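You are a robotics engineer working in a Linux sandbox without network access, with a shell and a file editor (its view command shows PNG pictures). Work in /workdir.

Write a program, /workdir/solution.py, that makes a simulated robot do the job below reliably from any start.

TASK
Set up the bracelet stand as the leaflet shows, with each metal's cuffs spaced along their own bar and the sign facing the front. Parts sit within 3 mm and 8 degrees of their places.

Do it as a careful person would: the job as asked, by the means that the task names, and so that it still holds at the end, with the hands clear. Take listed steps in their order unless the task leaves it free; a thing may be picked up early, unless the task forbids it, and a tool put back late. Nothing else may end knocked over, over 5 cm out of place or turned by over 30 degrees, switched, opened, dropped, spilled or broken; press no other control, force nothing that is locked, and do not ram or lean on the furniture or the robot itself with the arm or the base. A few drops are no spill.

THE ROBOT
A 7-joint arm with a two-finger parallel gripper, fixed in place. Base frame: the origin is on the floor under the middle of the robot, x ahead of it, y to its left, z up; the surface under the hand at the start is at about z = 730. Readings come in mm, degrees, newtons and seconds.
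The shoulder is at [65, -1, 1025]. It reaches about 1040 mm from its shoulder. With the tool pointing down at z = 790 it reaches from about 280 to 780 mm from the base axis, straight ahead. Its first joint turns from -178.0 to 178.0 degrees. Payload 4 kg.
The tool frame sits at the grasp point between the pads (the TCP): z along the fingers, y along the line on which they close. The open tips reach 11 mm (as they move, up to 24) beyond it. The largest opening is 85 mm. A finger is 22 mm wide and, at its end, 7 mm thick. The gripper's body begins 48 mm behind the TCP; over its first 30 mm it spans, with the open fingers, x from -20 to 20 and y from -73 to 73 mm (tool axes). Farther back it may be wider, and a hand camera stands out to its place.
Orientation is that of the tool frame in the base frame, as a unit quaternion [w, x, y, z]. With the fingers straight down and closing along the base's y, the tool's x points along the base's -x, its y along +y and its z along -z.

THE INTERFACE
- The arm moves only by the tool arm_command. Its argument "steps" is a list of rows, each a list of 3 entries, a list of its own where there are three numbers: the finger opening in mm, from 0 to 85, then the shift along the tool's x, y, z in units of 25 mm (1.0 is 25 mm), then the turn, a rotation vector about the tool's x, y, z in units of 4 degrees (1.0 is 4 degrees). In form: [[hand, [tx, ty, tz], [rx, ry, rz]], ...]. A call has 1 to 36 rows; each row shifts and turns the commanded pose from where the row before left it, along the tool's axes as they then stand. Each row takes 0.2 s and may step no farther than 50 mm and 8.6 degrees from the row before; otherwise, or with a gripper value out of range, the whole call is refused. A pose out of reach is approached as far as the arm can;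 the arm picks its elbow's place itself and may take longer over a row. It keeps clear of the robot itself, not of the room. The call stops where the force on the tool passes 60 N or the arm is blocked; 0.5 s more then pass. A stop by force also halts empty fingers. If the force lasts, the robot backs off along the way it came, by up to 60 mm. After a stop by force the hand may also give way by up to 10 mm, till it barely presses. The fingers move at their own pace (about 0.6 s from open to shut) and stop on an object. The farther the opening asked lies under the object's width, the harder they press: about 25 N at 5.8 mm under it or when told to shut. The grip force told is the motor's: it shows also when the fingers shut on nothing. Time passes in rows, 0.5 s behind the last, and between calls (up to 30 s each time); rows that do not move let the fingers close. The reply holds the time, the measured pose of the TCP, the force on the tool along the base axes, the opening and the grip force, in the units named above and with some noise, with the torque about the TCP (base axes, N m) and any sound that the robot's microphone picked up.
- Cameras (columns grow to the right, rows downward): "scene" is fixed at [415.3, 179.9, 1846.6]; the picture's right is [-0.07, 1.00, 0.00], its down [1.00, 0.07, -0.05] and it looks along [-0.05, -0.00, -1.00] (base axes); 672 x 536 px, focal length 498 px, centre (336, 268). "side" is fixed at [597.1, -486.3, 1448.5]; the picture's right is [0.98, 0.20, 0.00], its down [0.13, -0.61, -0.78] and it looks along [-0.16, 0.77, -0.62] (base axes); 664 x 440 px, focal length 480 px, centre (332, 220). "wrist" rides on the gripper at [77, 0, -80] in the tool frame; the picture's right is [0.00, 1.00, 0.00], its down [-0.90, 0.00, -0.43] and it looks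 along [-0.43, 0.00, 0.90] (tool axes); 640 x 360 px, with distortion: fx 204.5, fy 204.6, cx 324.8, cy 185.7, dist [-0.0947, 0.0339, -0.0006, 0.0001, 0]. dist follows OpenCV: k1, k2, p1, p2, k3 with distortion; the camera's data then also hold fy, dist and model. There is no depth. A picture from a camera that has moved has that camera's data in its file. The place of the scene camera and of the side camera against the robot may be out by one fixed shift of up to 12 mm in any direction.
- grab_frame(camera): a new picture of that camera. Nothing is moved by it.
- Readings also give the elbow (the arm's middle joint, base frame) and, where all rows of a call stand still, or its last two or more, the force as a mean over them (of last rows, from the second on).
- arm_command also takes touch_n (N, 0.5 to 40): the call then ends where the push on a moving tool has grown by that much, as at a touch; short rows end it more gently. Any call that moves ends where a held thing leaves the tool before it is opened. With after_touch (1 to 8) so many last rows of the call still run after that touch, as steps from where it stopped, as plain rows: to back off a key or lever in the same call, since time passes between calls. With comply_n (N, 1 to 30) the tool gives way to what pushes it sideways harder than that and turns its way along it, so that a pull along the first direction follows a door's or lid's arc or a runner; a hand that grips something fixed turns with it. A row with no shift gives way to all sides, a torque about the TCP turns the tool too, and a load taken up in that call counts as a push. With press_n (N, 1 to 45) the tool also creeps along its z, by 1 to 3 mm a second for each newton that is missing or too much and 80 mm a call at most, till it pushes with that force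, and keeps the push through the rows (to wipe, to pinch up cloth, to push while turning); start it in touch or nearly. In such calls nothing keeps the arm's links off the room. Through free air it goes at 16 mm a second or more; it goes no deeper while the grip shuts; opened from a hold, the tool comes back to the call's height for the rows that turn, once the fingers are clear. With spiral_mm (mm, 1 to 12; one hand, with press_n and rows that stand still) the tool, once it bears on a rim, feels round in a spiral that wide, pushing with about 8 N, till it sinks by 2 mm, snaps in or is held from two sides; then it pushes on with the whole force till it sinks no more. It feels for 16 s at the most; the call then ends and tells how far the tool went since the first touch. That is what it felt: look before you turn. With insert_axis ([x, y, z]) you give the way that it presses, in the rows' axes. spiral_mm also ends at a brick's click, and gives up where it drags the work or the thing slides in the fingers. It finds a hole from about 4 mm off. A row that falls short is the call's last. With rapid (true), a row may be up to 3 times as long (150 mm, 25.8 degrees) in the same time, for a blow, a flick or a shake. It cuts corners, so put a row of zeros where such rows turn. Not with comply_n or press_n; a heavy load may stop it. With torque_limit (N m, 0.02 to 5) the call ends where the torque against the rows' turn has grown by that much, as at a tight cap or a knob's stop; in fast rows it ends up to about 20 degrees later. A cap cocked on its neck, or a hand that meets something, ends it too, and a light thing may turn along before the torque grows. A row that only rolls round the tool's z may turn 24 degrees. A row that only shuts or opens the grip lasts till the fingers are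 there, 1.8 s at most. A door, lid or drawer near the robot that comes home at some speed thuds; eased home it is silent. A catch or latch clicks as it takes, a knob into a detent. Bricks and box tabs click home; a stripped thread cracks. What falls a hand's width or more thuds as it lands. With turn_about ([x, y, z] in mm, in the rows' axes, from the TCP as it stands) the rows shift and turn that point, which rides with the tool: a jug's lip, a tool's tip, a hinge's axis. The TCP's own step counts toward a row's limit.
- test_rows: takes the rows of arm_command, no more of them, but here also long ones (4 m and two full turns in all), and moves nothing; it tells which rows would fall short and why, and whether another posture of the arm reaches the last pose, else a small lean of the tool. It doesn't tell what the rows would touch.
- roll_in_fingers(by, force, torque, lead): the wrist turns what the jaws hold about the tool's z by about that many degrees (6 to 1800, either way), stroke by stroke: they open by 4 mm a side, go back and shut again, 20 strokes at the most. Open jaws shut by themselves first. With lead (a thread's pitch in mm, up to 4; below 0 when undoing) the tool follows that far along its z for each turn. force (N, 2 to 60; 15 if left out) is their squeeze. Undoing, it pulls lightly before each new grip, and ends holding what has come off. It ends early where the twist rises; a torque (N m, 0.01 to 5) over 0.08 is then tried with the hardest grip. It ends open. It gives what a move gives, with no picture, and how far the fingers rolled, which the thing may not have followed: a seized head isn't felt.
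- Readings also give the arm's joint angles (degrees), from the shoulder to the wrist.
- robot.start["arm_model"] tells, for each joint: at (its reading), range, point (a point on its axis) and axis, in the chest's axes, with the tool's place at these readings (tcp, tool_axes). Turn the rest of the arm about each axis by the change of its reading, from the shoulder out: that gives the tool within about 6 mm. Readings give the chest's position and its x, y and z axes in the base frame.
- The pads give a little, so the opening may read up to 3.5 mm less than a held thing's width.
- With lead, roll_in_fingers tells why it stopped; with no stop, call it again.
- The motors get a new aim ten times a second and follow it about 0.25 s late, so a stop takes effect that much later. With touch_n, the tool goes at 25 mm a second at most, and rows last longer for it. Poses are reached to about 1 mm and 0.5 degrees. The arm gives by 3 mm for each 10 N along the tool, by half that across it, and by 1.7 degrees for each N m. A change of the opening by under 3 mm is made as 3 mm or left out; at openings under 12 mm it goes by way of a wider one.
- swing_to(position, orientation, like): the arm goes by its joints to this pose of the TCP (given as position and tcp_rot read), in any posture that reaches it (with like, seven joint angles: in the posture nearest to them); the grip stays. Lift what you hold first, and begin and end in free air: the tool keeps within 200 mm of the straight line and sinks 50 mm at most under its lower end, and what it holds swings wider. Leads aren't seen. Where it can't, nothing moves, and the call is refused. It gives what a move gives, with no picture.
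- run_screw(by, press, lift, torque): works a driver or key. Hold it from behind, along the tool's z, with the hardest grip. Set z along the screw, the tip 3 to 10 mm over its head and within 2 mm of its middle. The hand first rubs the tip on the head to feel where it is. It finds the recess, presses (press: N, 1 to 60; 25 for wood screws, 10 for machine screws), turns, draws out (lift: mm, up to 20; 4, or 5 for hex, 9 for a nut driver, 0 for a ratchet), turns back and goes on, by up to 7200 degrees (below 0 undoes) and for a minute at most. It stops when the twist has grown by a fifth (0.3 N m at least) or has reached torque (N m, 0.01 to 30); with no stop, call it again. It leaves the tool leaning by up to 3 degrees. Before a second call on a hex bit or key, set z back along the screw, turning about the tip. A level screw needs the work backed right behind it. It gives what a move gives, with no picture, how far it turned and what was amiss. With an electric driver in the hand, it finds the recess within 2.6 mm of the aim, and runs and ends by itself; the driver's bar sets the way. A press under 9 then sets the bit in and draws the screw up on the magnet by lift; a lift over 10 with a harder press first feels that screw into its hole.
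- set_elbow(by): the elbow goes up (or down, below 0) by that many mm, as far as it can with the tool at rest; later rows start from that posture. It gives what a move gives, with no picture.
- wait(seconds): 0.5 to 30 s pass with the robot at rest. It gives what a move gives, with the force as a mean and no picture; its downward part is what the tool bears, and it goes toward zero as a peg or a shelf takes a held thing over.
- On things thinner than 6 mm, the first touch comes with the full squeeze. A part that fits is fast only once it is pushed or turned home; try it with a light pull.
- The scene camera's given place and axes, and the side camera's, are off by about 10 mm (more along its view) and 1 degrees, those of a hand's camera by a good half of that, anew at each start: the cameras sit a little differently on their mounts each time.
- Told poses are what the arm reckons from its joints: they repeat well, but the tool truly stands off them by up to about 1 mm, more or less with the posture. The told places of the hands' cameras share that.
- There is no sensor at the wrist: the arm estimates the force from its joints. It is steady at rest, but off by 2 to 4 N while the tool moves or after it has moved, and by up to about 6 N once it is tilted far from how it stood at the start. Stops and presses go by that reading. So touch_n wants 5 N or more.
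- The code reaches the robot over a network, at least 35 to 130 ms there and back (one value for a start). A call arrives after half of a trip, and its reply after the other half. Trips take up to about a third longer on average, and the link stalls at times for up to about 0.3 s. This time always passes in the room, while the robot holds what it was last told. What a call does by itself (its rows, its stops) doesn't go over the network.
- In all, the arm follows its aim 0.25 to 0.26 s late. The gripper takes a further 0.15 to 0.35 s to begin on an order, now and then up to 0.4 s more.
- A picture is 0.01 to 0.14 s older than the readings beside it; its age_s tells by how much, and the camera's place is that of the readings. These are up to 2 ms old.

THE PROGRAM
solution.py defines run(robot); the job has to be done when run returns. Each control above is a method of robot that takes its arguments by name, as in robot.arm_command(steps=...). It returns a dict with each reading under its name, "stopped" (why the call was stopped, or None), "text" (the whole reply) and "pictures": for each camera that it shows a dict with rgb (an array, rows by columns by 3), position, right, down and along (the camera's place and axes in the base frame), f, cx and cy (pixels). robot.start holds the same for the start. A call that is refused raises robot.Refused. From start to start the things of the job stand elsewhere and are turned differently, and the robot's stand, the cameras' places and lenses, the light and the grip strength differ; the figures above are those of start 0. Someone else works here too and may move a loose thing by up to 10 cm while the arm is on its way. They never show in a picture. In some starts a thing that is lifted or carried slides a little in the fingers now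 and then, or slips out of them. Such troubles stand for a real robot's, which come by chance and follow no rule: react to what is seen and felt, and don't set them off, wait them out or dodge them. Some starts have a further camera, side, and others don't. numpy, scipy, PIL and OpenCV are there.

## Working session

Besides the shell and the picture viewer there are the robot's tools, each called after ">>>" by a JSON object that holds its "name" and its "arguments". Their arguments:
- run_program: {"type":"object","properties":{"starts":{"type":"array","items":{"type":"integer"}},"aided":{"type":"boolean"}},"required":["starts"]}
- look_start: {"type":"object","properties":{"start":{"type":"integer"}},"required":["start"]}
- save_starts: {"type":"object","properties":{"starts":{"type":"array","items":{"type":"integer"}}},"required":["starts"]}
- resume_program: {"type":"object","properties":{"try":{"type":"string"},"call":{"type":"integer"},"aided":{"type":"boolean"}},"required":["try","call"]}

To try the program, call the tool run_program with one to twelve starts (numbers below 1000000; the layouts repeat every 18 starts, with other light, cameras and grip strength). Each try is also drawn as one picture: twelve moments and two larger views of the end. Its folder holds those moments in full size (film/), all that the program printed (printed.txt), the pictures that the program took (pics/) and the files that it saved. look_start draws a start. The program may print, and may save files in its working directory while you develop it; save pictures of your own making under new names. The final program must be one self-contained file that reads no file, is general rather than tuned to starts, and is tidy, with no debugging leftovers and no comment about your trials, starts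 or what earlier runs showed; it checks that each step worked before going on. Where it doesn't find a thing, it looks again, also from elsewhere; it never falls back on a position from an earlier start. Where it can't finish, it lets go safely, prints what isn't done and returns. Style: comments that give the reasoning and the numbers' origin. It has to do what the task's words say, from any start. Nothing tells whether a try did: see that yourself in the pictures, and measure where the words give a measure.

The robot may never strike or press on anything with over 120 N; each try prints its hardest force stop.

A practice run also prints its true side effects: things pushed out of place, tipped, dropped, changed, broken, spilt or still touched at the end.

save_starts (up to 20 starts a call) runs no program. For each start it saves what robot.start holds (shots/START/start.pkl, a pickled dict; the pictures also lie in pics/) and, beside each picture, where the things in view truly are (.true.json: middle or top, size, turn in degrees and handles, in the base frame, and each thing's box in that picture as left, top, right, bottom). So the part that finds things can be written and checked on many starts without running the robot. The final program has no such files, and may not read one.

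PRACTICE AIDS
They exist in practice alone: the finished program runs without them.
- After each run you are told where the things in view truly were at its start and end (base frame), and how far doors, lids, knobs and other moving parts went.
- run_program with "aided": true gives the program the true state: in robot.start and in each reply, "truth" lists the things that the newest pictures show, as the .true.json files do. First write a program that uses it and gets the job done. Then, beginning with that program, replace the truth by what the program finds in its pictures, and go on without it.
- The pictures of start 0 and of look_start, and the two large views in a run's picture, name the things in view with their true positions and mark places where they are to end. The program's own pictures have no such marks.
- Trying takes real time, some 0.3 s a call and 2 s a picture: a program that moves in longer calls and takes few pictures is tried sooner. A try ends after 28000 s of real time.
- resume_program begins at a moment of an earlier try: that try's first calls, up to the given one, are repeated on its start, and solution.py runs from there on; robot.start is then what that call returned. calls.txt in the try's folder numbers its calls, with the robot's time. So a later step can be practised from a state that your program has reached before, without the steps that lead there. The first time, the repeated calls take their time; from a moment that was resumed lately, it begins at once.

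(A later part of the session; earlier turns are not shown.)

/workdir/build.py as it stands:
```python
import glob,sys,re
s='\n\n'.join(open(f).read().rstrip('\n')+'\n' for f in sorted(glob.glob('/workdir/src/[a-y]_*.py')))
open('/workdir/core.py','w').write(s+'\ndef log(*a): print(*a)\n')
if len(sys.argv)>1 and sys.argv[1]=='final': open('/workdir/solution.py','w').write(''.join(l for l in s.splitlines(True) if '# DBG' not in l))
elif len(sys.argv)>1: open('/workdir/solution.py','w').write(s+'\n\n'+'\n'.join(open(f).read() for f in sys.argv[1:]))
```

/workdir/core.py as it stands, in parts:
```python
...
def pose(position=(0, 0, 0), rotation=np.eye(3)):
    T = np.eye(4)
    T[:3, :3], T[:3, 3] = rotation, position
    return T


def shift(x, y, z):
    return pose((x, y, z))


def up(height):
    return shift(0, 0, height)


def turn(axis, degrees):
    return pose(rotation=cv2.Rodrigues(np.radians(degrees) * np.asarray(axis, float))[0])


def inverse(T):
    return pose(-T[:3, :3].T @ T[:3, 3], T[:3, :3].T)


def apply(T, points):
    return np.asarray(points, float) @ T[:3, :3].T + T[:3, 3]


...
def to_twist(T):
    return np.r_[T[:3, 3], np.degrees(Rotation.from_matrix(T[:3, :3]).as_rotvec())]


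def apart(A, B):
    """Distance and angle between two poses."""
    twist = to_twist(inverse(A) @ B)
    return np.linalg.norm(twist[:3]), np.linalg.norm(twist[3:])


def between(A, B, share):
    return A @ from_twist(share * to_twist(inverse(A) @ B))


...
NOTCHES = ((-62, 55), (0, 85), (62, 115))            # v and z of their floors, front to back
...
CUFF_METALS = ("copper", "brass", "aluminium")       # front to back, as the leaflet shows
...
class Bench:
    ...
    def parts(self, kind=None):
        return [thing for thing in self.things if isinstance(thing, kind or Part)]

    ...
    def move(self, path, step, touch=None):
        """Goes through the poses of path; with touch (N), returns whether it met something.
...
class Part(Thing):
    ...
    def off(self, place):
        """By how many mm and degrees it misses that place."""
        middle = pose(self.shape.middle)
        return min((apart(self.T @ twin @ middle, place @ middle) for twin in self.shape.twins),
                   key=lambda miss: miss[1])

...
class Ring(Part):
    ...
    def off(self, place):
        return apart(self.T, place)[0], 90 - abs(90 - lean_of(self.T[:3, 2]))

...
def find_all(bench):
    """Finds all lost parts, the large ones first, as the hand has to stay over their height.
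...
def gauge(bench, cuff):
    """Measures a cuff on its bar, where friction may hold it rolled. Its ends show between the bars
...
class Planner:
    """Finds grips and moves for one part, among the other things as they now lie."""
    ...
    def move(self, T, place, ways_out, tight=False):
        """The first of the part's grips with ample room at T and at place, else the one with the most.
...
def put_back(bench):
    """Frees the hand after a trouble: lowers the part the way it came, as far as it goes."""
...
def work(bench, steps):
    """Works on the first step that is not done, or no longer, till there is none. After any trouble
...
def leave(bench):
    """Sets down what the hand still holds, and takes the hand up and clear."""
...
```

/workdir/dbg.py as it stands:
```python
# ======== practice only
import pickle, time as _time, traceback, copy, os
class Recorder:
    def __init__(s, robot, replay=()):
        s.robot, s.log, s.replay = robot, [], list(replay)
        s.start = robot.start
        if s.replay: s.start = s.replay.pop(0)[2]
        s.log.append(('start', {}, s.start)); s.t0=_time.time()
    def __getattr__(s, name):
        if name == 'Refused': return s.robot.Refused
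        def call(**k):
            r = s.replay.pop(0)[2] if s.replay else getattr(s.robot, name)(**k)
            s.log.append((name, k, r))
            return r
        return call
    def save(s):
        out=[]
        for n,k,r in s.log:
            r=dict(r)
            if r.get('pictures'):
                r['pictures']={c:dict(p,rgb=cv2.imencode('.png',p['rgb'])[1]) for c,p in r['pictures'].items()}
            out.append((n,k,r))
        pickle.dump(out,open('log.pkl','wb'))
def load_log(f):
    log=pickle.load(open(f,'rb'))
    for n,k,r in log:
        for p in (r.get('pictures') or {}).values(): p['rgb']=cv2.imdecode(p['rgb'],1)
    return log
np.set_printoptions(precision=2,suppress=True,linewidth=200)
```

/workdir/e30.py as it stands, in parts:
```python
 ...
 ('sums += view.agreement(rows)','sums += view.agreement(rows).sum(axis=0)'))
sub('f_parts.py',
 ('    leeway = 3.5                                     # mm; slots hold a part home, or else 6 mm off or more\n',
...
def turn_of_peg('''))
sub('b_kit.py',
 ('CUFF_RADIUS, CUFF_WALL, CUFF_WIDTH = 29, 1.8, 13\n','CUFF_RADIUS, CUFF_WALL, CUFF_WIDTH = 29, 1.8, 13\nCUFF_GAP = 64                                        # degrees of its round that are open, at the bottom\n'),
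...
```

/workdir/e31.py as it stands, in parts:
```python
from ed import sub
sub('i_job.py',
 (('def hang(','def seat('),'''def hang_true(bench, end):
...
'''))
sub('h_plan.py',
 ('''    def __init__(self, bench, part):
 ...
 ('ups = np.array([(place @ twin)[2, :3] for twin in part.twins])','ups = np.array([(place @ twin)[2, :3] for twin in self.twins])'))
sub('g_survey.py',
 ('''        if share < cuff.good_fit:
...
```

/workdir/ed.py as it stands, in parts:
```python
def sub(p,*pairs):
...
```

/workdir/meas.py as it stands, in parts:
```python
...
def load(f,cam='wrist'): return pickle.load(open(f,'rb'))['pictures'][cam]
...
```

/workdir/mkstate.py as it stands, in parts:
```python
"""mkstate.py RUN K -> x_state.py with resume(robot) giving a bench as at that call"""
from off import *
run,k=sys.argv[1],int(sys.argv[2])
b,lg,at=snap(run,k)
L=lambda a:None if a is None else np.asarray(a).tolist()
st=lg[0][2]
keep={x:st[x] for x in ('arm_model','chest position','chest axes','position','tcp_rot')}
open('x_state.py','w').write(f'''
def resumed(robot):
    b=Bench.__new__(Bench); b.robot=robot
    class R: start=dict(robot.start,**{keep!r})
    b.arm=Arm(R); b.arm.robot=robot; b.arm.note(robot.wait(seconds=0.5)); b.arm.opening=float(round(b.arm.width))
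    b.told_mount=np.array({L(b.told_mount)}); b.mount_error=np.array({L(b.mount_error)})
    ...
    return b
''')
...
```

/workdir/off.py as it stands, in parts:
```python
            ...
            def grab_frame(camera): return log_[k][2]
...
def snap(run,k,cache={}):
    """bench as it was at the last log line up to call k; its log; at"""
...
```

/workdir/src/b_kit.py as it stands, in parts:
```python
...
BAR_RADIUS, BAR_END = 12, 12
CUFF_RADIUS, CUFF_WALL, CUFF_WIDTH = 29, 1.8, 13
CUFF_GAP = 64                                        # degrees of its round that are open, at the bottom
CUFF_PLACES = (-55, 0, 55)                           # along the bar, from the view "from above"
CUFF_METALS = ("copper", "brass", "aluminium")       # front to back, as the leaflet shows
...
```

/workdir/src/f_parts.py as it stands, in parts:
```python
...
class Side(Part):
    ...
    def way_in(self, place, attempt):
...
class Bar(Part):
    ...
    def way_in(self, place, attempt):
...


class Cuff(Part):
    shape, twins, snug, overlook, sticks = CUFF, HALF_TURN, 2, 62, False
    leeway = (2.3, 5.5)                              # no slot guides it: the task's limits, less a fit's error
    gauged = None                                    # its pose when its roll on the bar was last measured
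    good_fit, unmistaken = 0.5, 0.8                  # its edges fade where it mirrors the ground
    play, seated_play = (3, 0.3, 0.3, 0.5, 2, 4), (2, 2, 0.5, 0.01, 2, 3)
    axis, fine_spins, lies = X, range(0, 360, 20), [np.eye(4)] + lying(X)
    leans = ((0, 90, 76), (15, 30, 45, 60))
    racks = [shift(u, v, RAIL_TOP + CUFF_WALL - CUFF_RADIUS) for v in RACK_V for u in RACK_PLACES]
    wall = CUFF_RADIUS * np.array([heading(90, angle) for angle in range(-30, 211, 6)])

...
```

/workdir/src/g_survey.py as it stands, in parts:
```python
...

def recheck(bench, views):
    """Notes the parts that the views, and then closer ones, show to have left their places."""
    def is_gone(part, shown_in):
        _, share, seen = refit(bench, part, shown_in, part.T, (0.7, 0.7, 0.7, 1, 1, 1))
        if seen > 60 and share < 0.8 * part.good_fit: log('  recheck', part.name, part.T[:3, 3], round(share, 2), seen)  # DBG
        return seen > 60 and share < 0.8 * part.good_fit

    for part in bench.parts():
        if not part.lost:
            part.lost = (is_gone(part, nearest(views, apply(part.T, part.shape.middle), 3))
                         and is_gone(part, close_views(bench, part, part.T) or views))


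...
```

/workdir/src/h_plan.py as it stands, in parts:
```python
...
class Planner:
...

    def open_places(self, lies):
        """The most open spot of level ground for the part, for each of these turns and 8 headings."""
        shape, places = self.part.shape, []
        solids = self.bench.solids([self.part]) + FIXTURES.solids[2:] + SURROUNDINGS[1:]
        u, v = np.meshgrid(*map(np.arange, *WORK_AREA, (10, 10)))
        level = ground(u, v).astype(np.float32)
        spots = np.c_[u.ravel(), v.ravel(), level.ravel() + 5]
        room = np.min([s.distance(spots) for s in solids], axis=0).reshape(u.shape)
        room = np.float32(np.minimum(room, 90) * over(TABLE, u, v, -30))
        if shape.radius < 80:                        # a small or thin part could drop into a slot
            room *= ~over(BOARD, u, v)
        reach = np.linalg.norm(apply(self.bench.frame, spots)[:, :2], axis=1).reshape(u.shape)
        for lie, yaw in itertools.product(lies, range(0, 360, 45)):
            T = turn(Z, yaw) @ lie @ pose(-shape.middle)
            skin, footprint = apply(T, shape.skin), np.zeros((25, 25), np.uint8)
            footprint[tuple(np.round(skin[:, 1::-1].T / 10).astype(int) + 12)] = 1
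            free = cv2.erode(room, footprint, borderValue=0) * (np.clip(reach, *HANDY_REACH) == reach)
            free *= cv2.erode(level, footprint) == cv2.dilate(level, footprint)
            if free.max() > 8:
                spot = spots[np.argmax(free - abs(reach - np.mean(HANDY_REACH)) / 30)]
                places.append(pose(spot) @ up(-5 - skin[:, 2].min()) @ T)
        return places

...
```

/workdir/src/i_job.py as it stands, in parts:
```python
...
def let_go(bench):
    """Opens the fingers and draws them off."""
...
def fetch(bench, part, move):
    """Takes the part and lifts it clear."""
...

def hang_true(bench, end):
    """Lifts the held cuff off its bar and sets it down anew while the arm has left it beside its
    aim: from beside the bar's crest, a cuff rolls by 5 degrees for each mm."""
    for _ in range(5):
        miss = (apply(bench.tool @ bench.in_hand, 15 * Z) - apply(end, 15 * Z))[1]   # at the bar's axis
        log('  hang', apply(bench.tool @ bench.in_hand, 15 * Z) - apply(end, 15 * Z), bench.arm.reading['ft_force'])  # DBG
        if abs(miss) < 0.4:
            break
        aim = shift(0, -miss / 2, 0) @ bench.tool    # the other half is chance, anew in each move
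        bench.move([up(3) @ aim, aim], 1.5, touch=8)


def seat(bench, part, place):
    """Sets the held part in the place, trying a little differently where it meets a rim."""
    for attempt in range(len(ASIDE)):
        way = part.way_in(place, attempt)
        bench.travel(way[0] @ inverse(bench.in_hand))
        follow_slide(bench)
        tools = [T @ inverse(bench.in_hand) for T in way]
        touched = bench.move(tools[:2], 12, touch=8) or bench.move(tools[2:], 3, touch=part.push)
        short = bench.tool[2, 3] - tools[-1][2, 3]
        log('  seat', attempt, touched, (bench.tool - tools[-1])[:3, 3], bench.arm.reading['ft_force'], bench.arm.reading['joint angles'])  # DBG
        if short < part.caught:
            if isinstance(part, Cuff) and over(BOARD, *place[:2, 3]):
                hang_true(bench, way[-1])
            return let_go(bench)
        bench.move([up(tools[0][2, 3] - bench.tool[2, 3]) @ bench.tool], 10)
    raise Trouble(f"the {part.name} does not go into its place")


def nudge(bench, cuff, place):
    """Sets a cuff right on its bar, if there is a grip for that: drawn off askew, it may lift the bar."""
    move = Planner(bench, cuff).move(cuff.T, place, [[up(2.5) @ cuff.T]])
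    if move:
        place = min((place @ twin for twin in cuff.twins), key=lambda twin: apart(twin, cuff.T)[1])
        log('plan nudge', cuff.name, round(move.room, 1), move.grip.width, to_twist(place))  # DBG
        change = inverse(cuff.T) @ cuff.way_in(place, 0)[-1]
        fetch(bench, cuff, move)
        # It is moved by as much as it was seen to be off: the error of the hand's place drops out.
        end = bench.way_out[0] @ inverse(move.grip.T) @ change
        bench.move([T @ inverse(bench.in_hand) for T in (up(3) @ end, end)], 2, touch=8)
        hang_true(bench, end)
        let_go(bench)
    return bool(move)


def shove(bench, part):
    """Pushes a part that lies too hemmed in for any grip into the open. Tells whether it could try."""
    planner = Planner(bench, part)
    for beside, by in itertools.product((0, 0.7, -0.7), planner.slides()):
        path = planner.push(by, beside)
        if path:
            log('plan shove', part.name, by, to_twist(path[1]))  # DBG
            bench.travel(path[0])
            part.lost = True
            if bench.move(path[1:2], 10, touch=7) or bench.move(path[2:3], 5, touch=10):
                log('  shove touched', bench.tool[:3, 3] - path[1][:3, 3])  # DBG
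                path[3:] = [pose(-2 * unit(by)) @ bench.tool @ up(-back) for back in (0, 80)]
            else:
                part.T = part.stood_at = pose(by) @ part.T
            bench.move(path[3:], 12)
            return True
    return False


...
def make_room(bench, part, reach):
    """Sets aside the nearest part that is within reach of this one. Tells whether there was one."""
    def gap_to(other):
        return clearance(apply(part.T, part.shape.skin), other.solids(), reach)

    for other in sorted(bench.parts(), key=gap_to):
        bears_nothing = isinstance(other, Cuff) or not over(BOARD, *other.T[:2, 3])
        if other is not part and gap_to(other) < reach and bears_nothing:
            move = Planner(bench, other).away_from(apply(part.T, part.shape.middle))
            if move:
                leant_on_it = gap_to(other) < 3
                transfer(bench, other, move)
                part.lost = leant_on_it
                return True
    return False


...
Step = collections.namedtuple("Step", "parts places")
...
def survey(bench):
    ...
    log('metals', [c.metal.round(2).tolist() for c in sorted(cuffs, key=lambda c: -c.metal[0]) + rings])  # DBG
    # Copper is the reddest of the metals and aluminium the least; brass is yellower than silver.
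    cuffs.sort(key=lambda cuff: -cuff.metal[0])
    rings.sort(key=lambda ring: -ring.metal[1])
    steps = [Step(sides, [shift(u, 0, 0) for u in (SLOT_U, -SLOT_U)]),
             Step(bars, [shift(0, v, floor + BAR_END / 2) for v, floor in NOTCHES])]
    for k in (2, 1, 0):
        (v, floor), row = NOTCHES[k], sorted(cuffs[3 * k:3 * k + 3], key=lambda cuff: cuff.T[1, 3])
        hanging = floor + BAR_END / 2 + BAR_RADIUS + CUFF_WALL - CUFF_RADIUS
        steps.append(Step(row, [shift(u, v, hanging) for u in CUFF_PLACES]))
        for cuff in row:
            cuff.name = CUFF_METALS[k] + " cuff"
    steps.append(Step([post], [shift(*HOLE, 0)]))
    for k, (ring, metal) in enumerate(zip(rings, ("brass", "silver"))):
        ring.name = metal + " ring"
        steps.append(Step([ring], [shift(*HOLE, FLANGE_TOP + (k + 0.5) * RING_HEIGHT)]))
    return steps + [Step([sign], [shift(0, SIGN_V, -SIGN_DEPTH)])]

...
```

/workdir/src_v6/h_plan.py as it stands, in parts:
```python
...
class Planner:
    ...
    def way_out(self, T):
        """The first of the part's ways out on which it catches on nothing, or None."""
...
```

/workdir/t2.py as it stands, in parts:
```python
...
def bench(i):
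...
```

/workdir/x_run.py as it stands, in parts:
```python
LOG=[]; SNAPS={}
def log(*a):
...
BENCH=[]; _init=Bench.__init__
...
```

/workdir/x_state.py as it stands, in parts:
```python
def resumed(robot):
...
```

```bash
cd /workdir && cat > e32.py <<'E'
from ed import sub
sub('i_job.py',
 (('def hang_true(','def seat('),'''def hang_true(bench, end):
    """Lifts the held cuff off its bar and sets it down anew while the arm has left it beside its
    aim: from beside the bar's crest, a cuff rolls by 5 degrees for each mm."""
    for _ in range(5):
        miss = (apply(bench.tool @ bench.in_hand, CUFF_DROP * Z) - apply(end, CUFF_DROP * Z))[:2]
        log('  hang', apply(bench.tool @ bench.in_hand, 15 * Z) - apply(end, 15 * Z), bench.arm.reading['ft_force'])  # DBG
        if np.all(np.abs(miss) < (0.9, 0.4)):
            break
        aim = shift(*-miss / 2, 0) @ bench.tool      # the other half is chance, anew in each move
        bench.move([up(3) @ aim, aim], 1.5, touch=8)


'''),
 ('change = inverse(cuff.T) @ cuff.way_in(place, 0)[-1]','change = inverse(cuff.T) @ place'),
 ('''        hanging = floor + BAR_END / 2 + BAR_RADIUS + CUFF_WALL - CUFF_RADIUS
        steps.append(Step(row, [shift(u, v, hanging) for u in CUFF_PLACES]))''',
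  '''        steps.append(Step(row, [shift(u, v, floor + BAR_END / 2 - CUFF_DROP) for u in CUFF_PLACES]))'''),
 ('bears_nothing = isinstance(other, Cuff) or','bears_nothing = isinstance(other, (Cuff, Sign)) or'))
sub('b_kit.py',('CUFF_PLACES =','CUFF_DROP = CUFF_RADIUS - CUFF_WALL - BAR_RADIUS     # from a bar\'s axis to the middle of a cuff on it\nCUFF_PLACES ='))
sub('f_parts.py',('leeway = (2.3, 5.5) ','leeway = (2.3, 4.8) '))
sub('g_survey.py',('''        recheck(bench, views)
        if found:''','''        recheck(bench, views)
        for cuff in bench.parts(Cuff):               # a knock may have rolled them, which hardly shows
            if np.linalg.norm(cuff.T[:2, 3] - spot[:2]) < reach:
                cuff.gauged = None
        if found:'''))
E
python3 e32.py && python3 build.py dbg.py x_run.py && sed -n 1,20p src/b_kit.py && cat off.py | head -40 && cat > t71.py <<'E'
from off import *
import time
for run in sys.argv[1:]:
    S=pickle.load(open(f'runs/{run}/snaps.pkl','rb'))
    b,lg,at=snap(run,max(S))
    for c in b.parts(Cuff):
        T0=c.T; place=pose(T0[:3,3]); out=[]
        for roll,du in ((8,0),(-8,0),(25,0),(-25,0),(50,0),(-50,0),(90,0),(-90,0),(0,8)):
            c.T=shift(du,0,0)@place@turn(X,roll)
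            m=Planner(b,c).move(c.T,place,[[up(2.5)@c.T]])
            out.append(f'{roll}:'+(f'{m.room:.1f}/{apart(m.place,place)[1]:.0f}' if m else '-'))
        c.T=T0; print(c.name[:3],T0[:2,3].round(),*out)
E
OMP_NUM_THREADS=1 python3 t71.py 037_start126 037_start131
```

```text
# ---------------------------------------------------------------- the kit

MAT_Z, TABLE_Z = -18, -27
TABLE_HEIGHT = 730                                   # in the robot's frame, as the task gives it
TABLE = ((0, 215, TABLE_Z), (1134, 780))              # middle of the top, size
MAT = ((35, 30, MAT_Z), (860, 320))
BOARD = ((35, -10, 0), (320, 210))
SLOT_U, SLOT_SIZE = 100, (10, 121)
SIGN_V, SIGN_SLOT_SIZE = -103.7, (141.4, 7)
HOLE, HOLE_SIZE = (160, -40), (14.8, 14.8)
TAB_DEPTH, PEG_DEPTH, SIGN_DEPTH = 13.5, 13, 12
NOTCHES = ((-62, 55), (0, 85), (62, 115))            # v and z of their floors, front to back
BAR_RADIUS, BAR_END = 12, 12
CUFF_RADIUS, CUFF_WALL, CUFF_WIDTH = 29, 1.8, 13
CUFF_GAP = 64                                        # degrees of its round that are open, at the bottom
CUFF_DROP = CUFF_RADIUS - CUFF_WALL - BAR_RADIUS     # from a bar's axis to the middle of a cuff on it
CUFF_PLACES = (-55, 0, 55)                           # along the bar, from the view "from above"
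CUFF_METALS = ("copper", "brass", "aluminium")       # front to back, as the leaflet shows
FLANGE_TOP, RING_HEIGHT = 10.5, 8.4
RACK_V, RACK_U, RAIL_TOP = (-70, 30, 130), (246, 424), 44
from core import *
exec(open('/workdir/dbg.py').read())
from mont import mont
import glob,time,sys
def kit():
    sides=[Side('s',shift(*p,-4.5)) for p in SIDE_HOLDERS]
    bars=[Bar('b',shift(u,60,-6)@turn(Z,90)) for u in (-167,-222,-277)]
    cuffs=[Cuff('c',shift(u,v,17)) for v in RACK_V for u in RACK_PLACES]
    return sides+bars+cuffs+[Sign('sign',shift(*SIGN_HOLDER,-18)),Thing('leaflet',LEAFLET,shift(50,230,TABLE_Z))]
def surveyed(i):
    f=sorted(glob.glob(f'/workdir/runs/0[01][90]_start{i}/log.pkl'))[-1]
    log=load_log(f)
    class R: start=log[0][2]
    b=Bench(R); b.things=kit(); pics=[r['pictures']['wrist'] for n,k,r in log if n=='grab_frame']
    b.frame=b.surveyed_frame=find_mat(pics[:1]); b.calibrate(pics)
    return b,pics
def overlay(view,items,solids=(),sc=2,crop=None):
    im=cv2.resize(view.picture['rgb'][...,::-1],None,fx=sc,fy=sc,interpolation=cv2.INTER_CUBIC); allp=[]
    for shape,T in items:
        rows=view.outline(shape,T); rows=rows[view.unhidden(rows[:,:3],list(solids)+[s.moved(T) for s in shape.solids])]
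        for x,y in (view.project(rows[:,:3])[0]+0.5)*sc-0.5:
            im[int(round(y)),int(round(x))]=(255,0,255)
    if crop is not None:
        c=((view.project(np.array(crop[0],float)[None])[0][0]+0.5)*sc).astype(int); h=crop[1]*sc
        im=cv2.getRectSubPix(im,(2*h,2*h),(float(c[0]),float(c[1])))
    return im
def restore(run):
    """bench with frame and mount of a run, and its log"""
    log_=load_log(f'/workdir/runs/{run}/log.pkl')
    class R: start=log_[0][2]
    src=open(f'/workdir/runs/{run}/solution.py').read()
    if 'def resumed' in src:
        ns=dict(globals()); i=src.index('def resumed'); exec(src[i:src.index('    return b',i)+13],ns)
        R.wait=lambda seconds:log_[1][2]; b=ns['resumed'](R)
    else: b=Bench(R); b.things=kit()
    l=[x for x in open(f'/workdir/runs/{run}/log.txt') if 'survey' in x][0].split('[')
    F,M=[from_twist(np.array([float(x) for x in s.split(']')[0].split()])) for s in l[2:4]]
    b.frame=b.surveyed_frame=F; b.mount_error=M
    def at(k):
        for n,a,r in log_[:k+1][::-1]:
cop [-56. -63.] 8:5.0/0 -8:3.8/0 25:- -25:- 50:- -50:- 90:- -90:- 0:4.3/0
alu [-55.  62.] 8:4.4/0 -8:4.9/0 25:3.7/0 -25:5.0/0 50:- -50:- 90:- -90:- 0:4.1/0
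bra [-55.  -1.] 8:5.0/0 -8:4.7/0 25:1.6/0 -25:3.6/0 50:- -50:- 90:- -90:- 0:4.7/0
bra [-0.  0.] 8:4.0/0 -8:3.8/0 25:2.1/0 -25:2.4/0 50:- -50:- 90:- -90:- 0:3.4/0
cop [  1. -62.] 8:4.2/0 -8:3.7/0 25:- -25:- 50:- -50:- 90:- -90:- 0:3.1/0
alu [-1. 62.] 8:4.6/0 -8:4.4/0 25:3.3/0 -25:4.3/180 50:- -50:4.4/180 90:- -90:- 0:4.3/0
alu [54. 62.] 8:4.2/0 -8:4.0/0 25:3.6/0 -25:4.6/0 50:- -50:- 90:- -90:- 0:4.3/0
bra [55.  0.] 8:4.0/0 -8:3.8/0 25:2.2/0 -25:3.0/0 50:- -50:- 90:- -90:- 0:3.4/0
cop [ 55. -62.] 8:4.1/0 -8:3.6/0 25:1.4/180 -25:- 50:- -50:- 90:- -90:- 0:3.4/0
cop [-55. -62.] 8:4.7/0 -8:3.2/0 25:- -25:- 50:- -50:- 90:- -90:- 0:3.7/0
alu [-56.  62.] 8:4.4/0 -8:4.3/0 25:3.0/0 -25:3.7/0 50:- -50:4.1/180 90:- -90:- 0:4.2/0
bra [-55.   0.] 8:4.5/0 -8:4.2/0 25:1.6/0 -25:2.9/0 50:- -50:- 90:- -90:- 0:3.7/0
bra [-0. -1.] 8:4.5/0 -8:4.7/0 25:3.3/0 -25:4.1/0 50:- -50:- 90:- -90:- 0:4.5/0
cop [ -0. -63.] 8:4.8/0 -8:3.1/0 25:1.6/0 -25:1.8/0 50:- -50:- 90:- -90:- 0:4.5/0
alu [ 1. 62.] 8:4.2/0 -8:4.3/0 25:4.3/0 -25:4.9/0 50:1.2/0 -50:4.5/180 90:- -90:- 0:4.2/0
alu [55. 62.] 8:4.2/180 -8:4.1/0 25:4.3/180 -25:4.5/0 50:2.8/0 -50:3.0/180 90:- -90:- 0:4.2/0
bra [55. -2.] 8:4.7/0 -8:4.3/0 25:4.2/0 -25:4.5/0 50:1.8/0 -50:- 90:- -90:- 0:4.1/0
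cop [ 56. -62.] 8:4.2/0 -8:3.2/0 25:1.2/0 -25:2.9/0 50:- -50:- 90:- -90:- 0:3.9/0
```

```bash
cd /workdir && cat > e33.py <<'E'
from ed import sub
sub('i_job.py',
 (('def nudge(','def shove('),'''def nudge(bench, cuff, place):
    """Sets a cuff right on its bar, if there is a grip for that: drawn off askew, it may lift the bar."""
    move = Planner(bench, cuff, cuff.twins[:1]).righting(place)
    if move:
        log('plan nudge', cuff.name, round(move.room, 1), move.grip.width, to_twist(move.place))  # DBG
        change = inverse(cuff.T) @ move.place
        fetch(bench, cuff, move)
        # It is moved by as much as it was seen to be off: the error of the hand's place drops out.
        end = bench.way_out[0] @ inverse(move.grip.T) @ change
        bench.move([T @ inverse(bench.in_hand) for T in (up(3) @ end, end)], 2, touch=8)
        hang_true(bench, end)
        let_go(bench)
    return bool(move)


'''))
sub('h_plan.py',('''    def open_places(''','''    def righting(self, place):
        """A move that lifts the part only just off its support and turns it towards place, as far
        as one grip allows; or None."""
        T = self.part.T
        level = min((place @ twin for twin in self.part.twins), key=lambda twin: apart(twin, T)[1])
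        ends = (pose(place[:3, 3], between(T, level, share)[:3, :3]) for share in (1, 0.6, 0.3))
        return next(filter(None, (self.move(T, end, [[up(2.5) @ T]]) for end in ends)), None)

    def open_places('''))
E
python3 e33.py && python3 build.py dbg.py x_run.py && sed -i 's/m=Planner(b,c).move(c.T,place,\[\[up(2.5)@c.T\]\])/m=Planner(b,c,c.twins[:1]).righting(place)/' t71.py && OMP_NUM_THREADS=1 python3 t71.py 037_start126; cat x_drop.py
```

```text
cop [-56. -63.] 8:5.0/0 -8:3.8/0 25:3.0/10 -25:4.3/10 50:3.0/35 -50:0.9/20 90:3.0/63 -90:- 0:4.3/0
alu [-55.  62.] 8:4.4/0 -8:4.9/0 25:3.7/0 -25:5.0/0 50:3.7/20 -50:3.8/20 90:3.6/63 -90:2.3/63 0:4.1/0
bra [-55.  -1.] 8:5.0/0 -8:4.7/0 25:1.6/0 -25:3.6/0 50:3.8/35 -50:3.7/20 90:3.5/63 -90:- 0:4.7/0
bra [-0.  0.] 8:4.0/0 -8:3.8/0 25:2.1/0 -25:2.4/0 50:2.5/35 -50:2.6/20 90:2.4/63 -90:- 0:3.4/0
cop [  1. -62.] 8:4.2/0 -8:3.7/0 25:3.1/18 -25:3.1/10 50:- -50:1.3/20 90:2.5/63 -90:- 0:3.1/0
alu [-1. 62.] 8:4.6/0 -8:4.4/0 25:3.3/0 -25:3.8/0 50:3.1/20 -50:1.2/0 90:3.1/63 -90:2.6/63 0:4.3/0
alu [54. 62.] 8:4.2/0 -8:4.0/0 25:3.6/0 -25:4.6/0 50:2.7/20 -50:4.0/20 90:2.7/63 -90:2.9/63 0:4.3/0
bra [55.  0.] 8:4.0/0 -8:3.8/0 25:2.2/0 -25:3.0/0 50:2.2/20 -50:2.6/20 90:2.4/63 -90:- 0:3.4/0
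cop [ 55. -62.] 8:4.1/0 -8:3.6/0 25:2.7/10 -25:3.0/10 50:2.7/35 -50:0.7/20 90:2.5/63 -90:- 0:3.4/0
# practice only: lets chosen parts fall
ODDS=dict(Side=0.1,Bar=0.15,Cuff=0.3,Post=0.7,Ring=0.3,Sign=0.8); LATE=0.3; TOSS=0
_move,_fetch=Bench.move,fetch
class D: rng=None; plan=None; done=set()
def fetch(bench,part,move):
    if D.rng is None: D.rng=np.random.default_rng(int(bench.robot.start['pictures']['wrist']['rgb'].sum())+SEED)
    D.plan=None
    if id(part) not in D.done and D.rng.random()<ODDS[type(part).__name__]:
        D.plan=['z',D.rng.uniform(25,180),0] if D.rng.random()>LATE else ['s',D.rng.uniform(180,350),0]
        if D.plan[0]=='z' and D.rng.random()<TOSS: D.plan=['t',50,0]
    D.done.add(id(part)); _fetch(bench,part,move)
def move(self,path,step,touch=None):
    if self.held and D.plan:
        fine=along_path([self.tool]+list(path),3); last=self.tool
        for k,T in enumerate(fine):
            D.plan[2]+=apart(last,T)[0]; last=T
            if D.plan[2]>D.plan[1]:
                plan,D.plan=D.plan,None
                _move(self,fine[:k+1],step,touch)
                if plan[0]=='t':
                    p=self.held; s=D.rng.choice([-1,1])
                    if isinstance(p,Bar): G=shift(-D.rng.uniform(22,30)*(1 if self.tool[0,3]>-250 else -1),0,-20)@self.tool
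                    elif isinstance(p,Sign): G=shift(0,D.rng.uniform(20,50),0)@self.tool@turn(X,s*20)
                    else: G=self.tool@turn(heading(D.rng.uniform(0,360)),35)
                    _move(self,[G],12)
                log('DROP',self.held.name,plan[0],round(plan[1]),(self.tool@self.in_hand)[:3,3])
                self.arm.set_fingers(min(self.grip.width+(5 if plan[0]!='t' else 16),85)); self.arm.send([self.arm.tool]*2); self.arm.opening=0.
                return _move(self,[up(0.5)@self.tool]*4,step)
    return _move(self,path,step,touch)
Bench.move=move
SEED=1
```

```bash
cd /workdir && tail -5 runs/037_start126/log.txt | cut -c1-150; tail -3 runs/037_start126/calls.txt | cut -c1-150; python3 mkstate.py 037_start126 678 && cat > x_mess.py <<'E'
def cuff_steps(b):
    steps=[]
    for k in (2,1,0):
        (v,floor)=NOTCHES[k]; row=sorted([t for t in b.things if t.name==CUFF_METALS[k]+' cuff'],key=lambda c:c.T[0,3])
        steps.append(Step(row,[shift(u,v,floor + BAR_END / 2-CUFF_DROP) for u in CUFF_PLACES]))
    return steps
def tilts(robot):
    r=robot.grab_frame(camera='wrist'); T=r['truth']; T=T if isinstance(T,list) else T['things']
    print([t['tilt'] for t in T if 'cuff' in t['name']])
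def run(robot):
    b=resumed(robot); BENCH[:]=[b]
    log('survey',1,to_twist(b.surveyed_frame),to_twist(b.mount_error))
    steps=cuff_steps(b)
    for s,rolls in zip(steps,((70,-15,-40),(12,40,-70),(-25,20,-50))):
        for c,p,r in zip(s.parts,s.places,rolls):
            c.aims=[p]
            for _ in range(3):
                if c.off(p@turn(X,r))[1]>9:
                    try:
                        nudge(b,c,p@turn(X,r)); gauge(b,c)
                    except Trouble as t:
                        print('mess',t)
                        if b.held: put_back(b)
                        find_all(b)
    leave(b); tilts(robot); log('MESSED')
    work(b,steps); leave(b); tilts(robot)
E
python3 build.py dbg.py x_state.py x_mess.py x_run.py
```

```text
[643]   in hand [-0.02  0.43  0.55 -0.18 -0.36 -0.02] 0.79 67 6.0
[645]   in hand [-0.01  0.38  0.32 -0.24 -0.22 -0.02] 0.84 91 6.0
[650]   in hand [-0.02  0.41 -0.05 -0.49 -0.08  0.12] 1.0 91 6.0
[652]   seat 0 False [ 0.35 -0.02 -0.45] [-1.0, -0.5, -0.6] [38.9, 26.8, 10.5, 126.1, -10.8, 28.1, -65.0]
[669]   inspect sign [0.27 0.01 0.89 0.54 0.08 0.01] 0.96 357 0.96 [0.96 0.91 0.55 0.94 0.96 0.64]
676 1220.4 s set_elbow
677 1220.5 s grab_frame
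678 1224.4 s arm_command
side [100.   0.   1.] False
side [-100.    1.    1.] False
bar [ -0. -62.  61.] False
bar [-1. -1. 91.] False
bar [ -0.  62. 122.] False
copper cuff [-56. -63.  47.] False
aluminium cuff [-55.  62. 107.] False
brass cuff [-55.  -1.  77.] False
brass cuff [-0.  0. 77.] False
copper cuff [  1. -62.  47.] False
aluminium cuff [ -1.  62. 107.] False
aluminium cuff [ 54.  62. 107.] False
brass cuff [55.  0. 77.] False
copper cuff [ 55. -62.  47.] False
sign [  -0. -104.   -5.] False
leaflet [ 47. 302. -21.] False
post [160. -40.   1.] False
brass ring [160. -40.  15.] False
silver ring [160. -40.  23.] False
```

>>> {"name": "resume_program", "arguments": {"try": "037_start126", "call": 678, "aided": true}}

```text
start 126: the program ran to its end; ended at 3072 s after 962 calls; force stops 0; side effects: none; picture: runs/038_start126/film.png
truly, at the start (base frame, mm): stepped side middle [182.0, 583.0, 811.0], turned -45.0 degrees; stepped side middle [216.0, 549.0, 811.0], turned -45.0 degrees; velvet bar middle [245.0, 506.0, 751.0], turned 45.0 degrees; velvet bar middle [284.0, 467.0, 751.0], turned 45.0 degrees; velvet bar middle [323.0, 428.0, 751.0], turned 45.0 degrees; copper cuff middle [657.0, 52.0, 776.0], turned -45.0 degrees; copper cuff middle [552.0, 15.0, 776.0], turned -45.0 degrees; copper cuff middle [762.0, 88.0, 776.0], turned -45.0 degrees; brass cuff middle [620.0, -53.0, 776.0], turned -45.0 degrees; brass cuff middle [623.0, 86.0, 776.0], turned -45.0 degrees; brass cuff middle [728.0, 122.0, 776.0], turned -45.0 degrees; aluminium cuff middle [694.0, 156.0, 776.0], turned -45.0 degrees; aluminium cuff middle [691.0, 18.0, 776.0], turned -45.0 degrees; aluminium cuff middle [586.0, -19.0, 776.0], turned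 -45.0 degrees; shop sign middle [159.0, 363.0, 760.0], turned -45.0 degrees; ring post middle [684.0, 219.0, 776.0], turned 79.0 degrees
truly, at the end (base frame, mm): stepped side middle [328.0, 338.0, 816.0], turned -45.0 degrees; stepped side middle [470.0, 197.0, 816.0], turned -45.0 degrees; velvet bar middle [443.0, 311.0, 878.0], turned -45.0 degrees; velvet bar middle [399.0, 268.0, 848.0], turned -45.0 degrees; velvet bar middle [354.0, 224.0, 818.0], turned -45.0 degrees; copper cuff middle [356.0, 223.0, 805.0], turned -45.0 degrees; copper cuff middle [316.0, 262.0, 805.0], turned -45.0 degrees; copper cuff middle [393.0, 185.0, 805.0], turned -44.0 degrees; brass cuff middle [361.0, 305.0, 835.0], turned -45.0 degrees; brass cuff middle [399.0, 268.0, 835.0], turned -45.0 degrees; brass cuff middle [438.0, 229.0, 835.0], turned -43.0 degrees; aluminium cuff middle [483.0, 271.0, 865.0], turned -46.0 degrees; aluminium cuff middle [443.0, 311.0, 865.0], turned -45.0 degrees; aluminium cuff middle [404.0, 351.0, 865.0], turned -44.0 degrees; shop sign middle [325.0, 193.0, 765.0], turned -45.0 degrees; ring post middle [484.0, 125.0, 782.0], turned 45.0 degrees
[21, 30, 52, 12, 43, 53, 37, 12, 86]
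[2, 3, 0, 1, 1, 1, 2, 2, 5]
```

```bash
cd /workdir; k=$(grep -a MESSED runs/038_start126/log.txt | sed 's/\[\([0-9]*\)\].*/\1/'); echo $k; python3 t68.py 038 | awk -v k=$k '$1>k' | cut -c1-140; grep -a TROUBLE runs/038_start126/log.txt
```

```text
479
runs/038_start126
  509 nudge alu [-52.6  65.9 108. ] [-0.4 -1.3] 0.54 4 roll 76 lead 23 | true 72 end 5 | hangs 1 [ 0.09 -0.17  2.73]
  568 set   alu [-55.   63.4 107. ] [0.  0.8] 0.58 4 roll 4 lead 29 | true 5 end 5 | hangs 3 [-0.   -0.03  1.67]
  598 nudge alu [  1.6  63.2 107.2] [ 0.3 -0.2] 0.57 4 roll 3 lead 30 | true 4 end 2 | hangs 2 [ 0.43 -0.11  0.86]
  626 nudge alu [ -0.   62.9 107.2] [ 0.2 -0.2] 0.58 4 roll 2 lead 31 | true 2 end 2 | hangs 1 [-0.39  0.02  1.1 ]
  656 nudge alu [ 56.9  62.6 106.8] [-0.  -0.8] 0.58 4 roll 2 lead 23 | true 2 end 2 | hangs 2 [0.22 0.28 0.97]
  682 nudge bra [-53.7   0.6  77. ] [ 0.  -0.5] 0.74 4 roll 1 lead 20 | true 1 end 1 | hangs 3 [0.25 0.02 1.42]
  712 nudge bra [ 0.4 -0.7 77.3] [0.4 0.4] 0.69 4 roll 16 lead 14 | true 18 end 1 | hangs 3 [-0.1  -0.15  1.27]
  741 nudge bra [-0.   2.1 77.2] [0.6 1.3] 0.66 4 roll 7 lead 15 | true 7 end 1 | hangs 1 [-0.42 -0.02  1.44]
  770 nudge bra [-0.5  0.8 77.2] [0.4 1.7] 0.69 4 roll 0 lead 23 | true 0 end 1 | hangs 1 [-0.16  0.37  1.01]
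  800 nudge bra [56.3  1.9 77. ] [-0.3  0.5] 0.72 4 roll -18 lead 17 | true 19 end 1 | hangs 3 [ 0.8  -0.12  1.49]
  827 nudge bra [54.9  0.6 77. ] [-0.   2.7] 0.81 4 roll 0 lead 17 | true 0 end 1 | hangs 2 [0.73 0.01 0.93]
  852 nudge cop [-55.2 -62.1  47.1] [0.5 0. ] 0.79 4 roll -2 lead 29 | true 2 end 3 | hangs 2 [-0.44  0.37  0.97]
  879 nudge cop [  0.4 -60.3  46.7] [0.7 0.1] 0.79 4 roll 13 lead 25 | true 12 end 2 | hangs 1 [-0.44  0.15  1.55]
  906 nudge cop [  0.6 -60.7  46.7] [0.5 0.8] 0.75 4 roll 2 lead 26 | true 2 end 2 | hangs 1 [0.47 0.02 0.87]
  934 nudge cop [ 55.2 -60.5  47.2] [-0.2  0.3] 0.76 4 roll -17 lead 17 | true 18 end 0 | hangs 2 [ 0.41 -0.15  1.61]
  960 nudge cop [ 54.3 -61.4  47.5] [-0.3  1.3] 0.83 4 roll 0 lead 23 | true 0 end 0 | hangs 1 [-0.08 -0.25  2.81]
```

```bash
cd /workdir && cp -r src src_v10 && python3 build.py dbg.py x_run.py && python3 names.py | grep -v "unused local"
```

```text
unused globals ['run']
unused methods []
stored never loaded []
```

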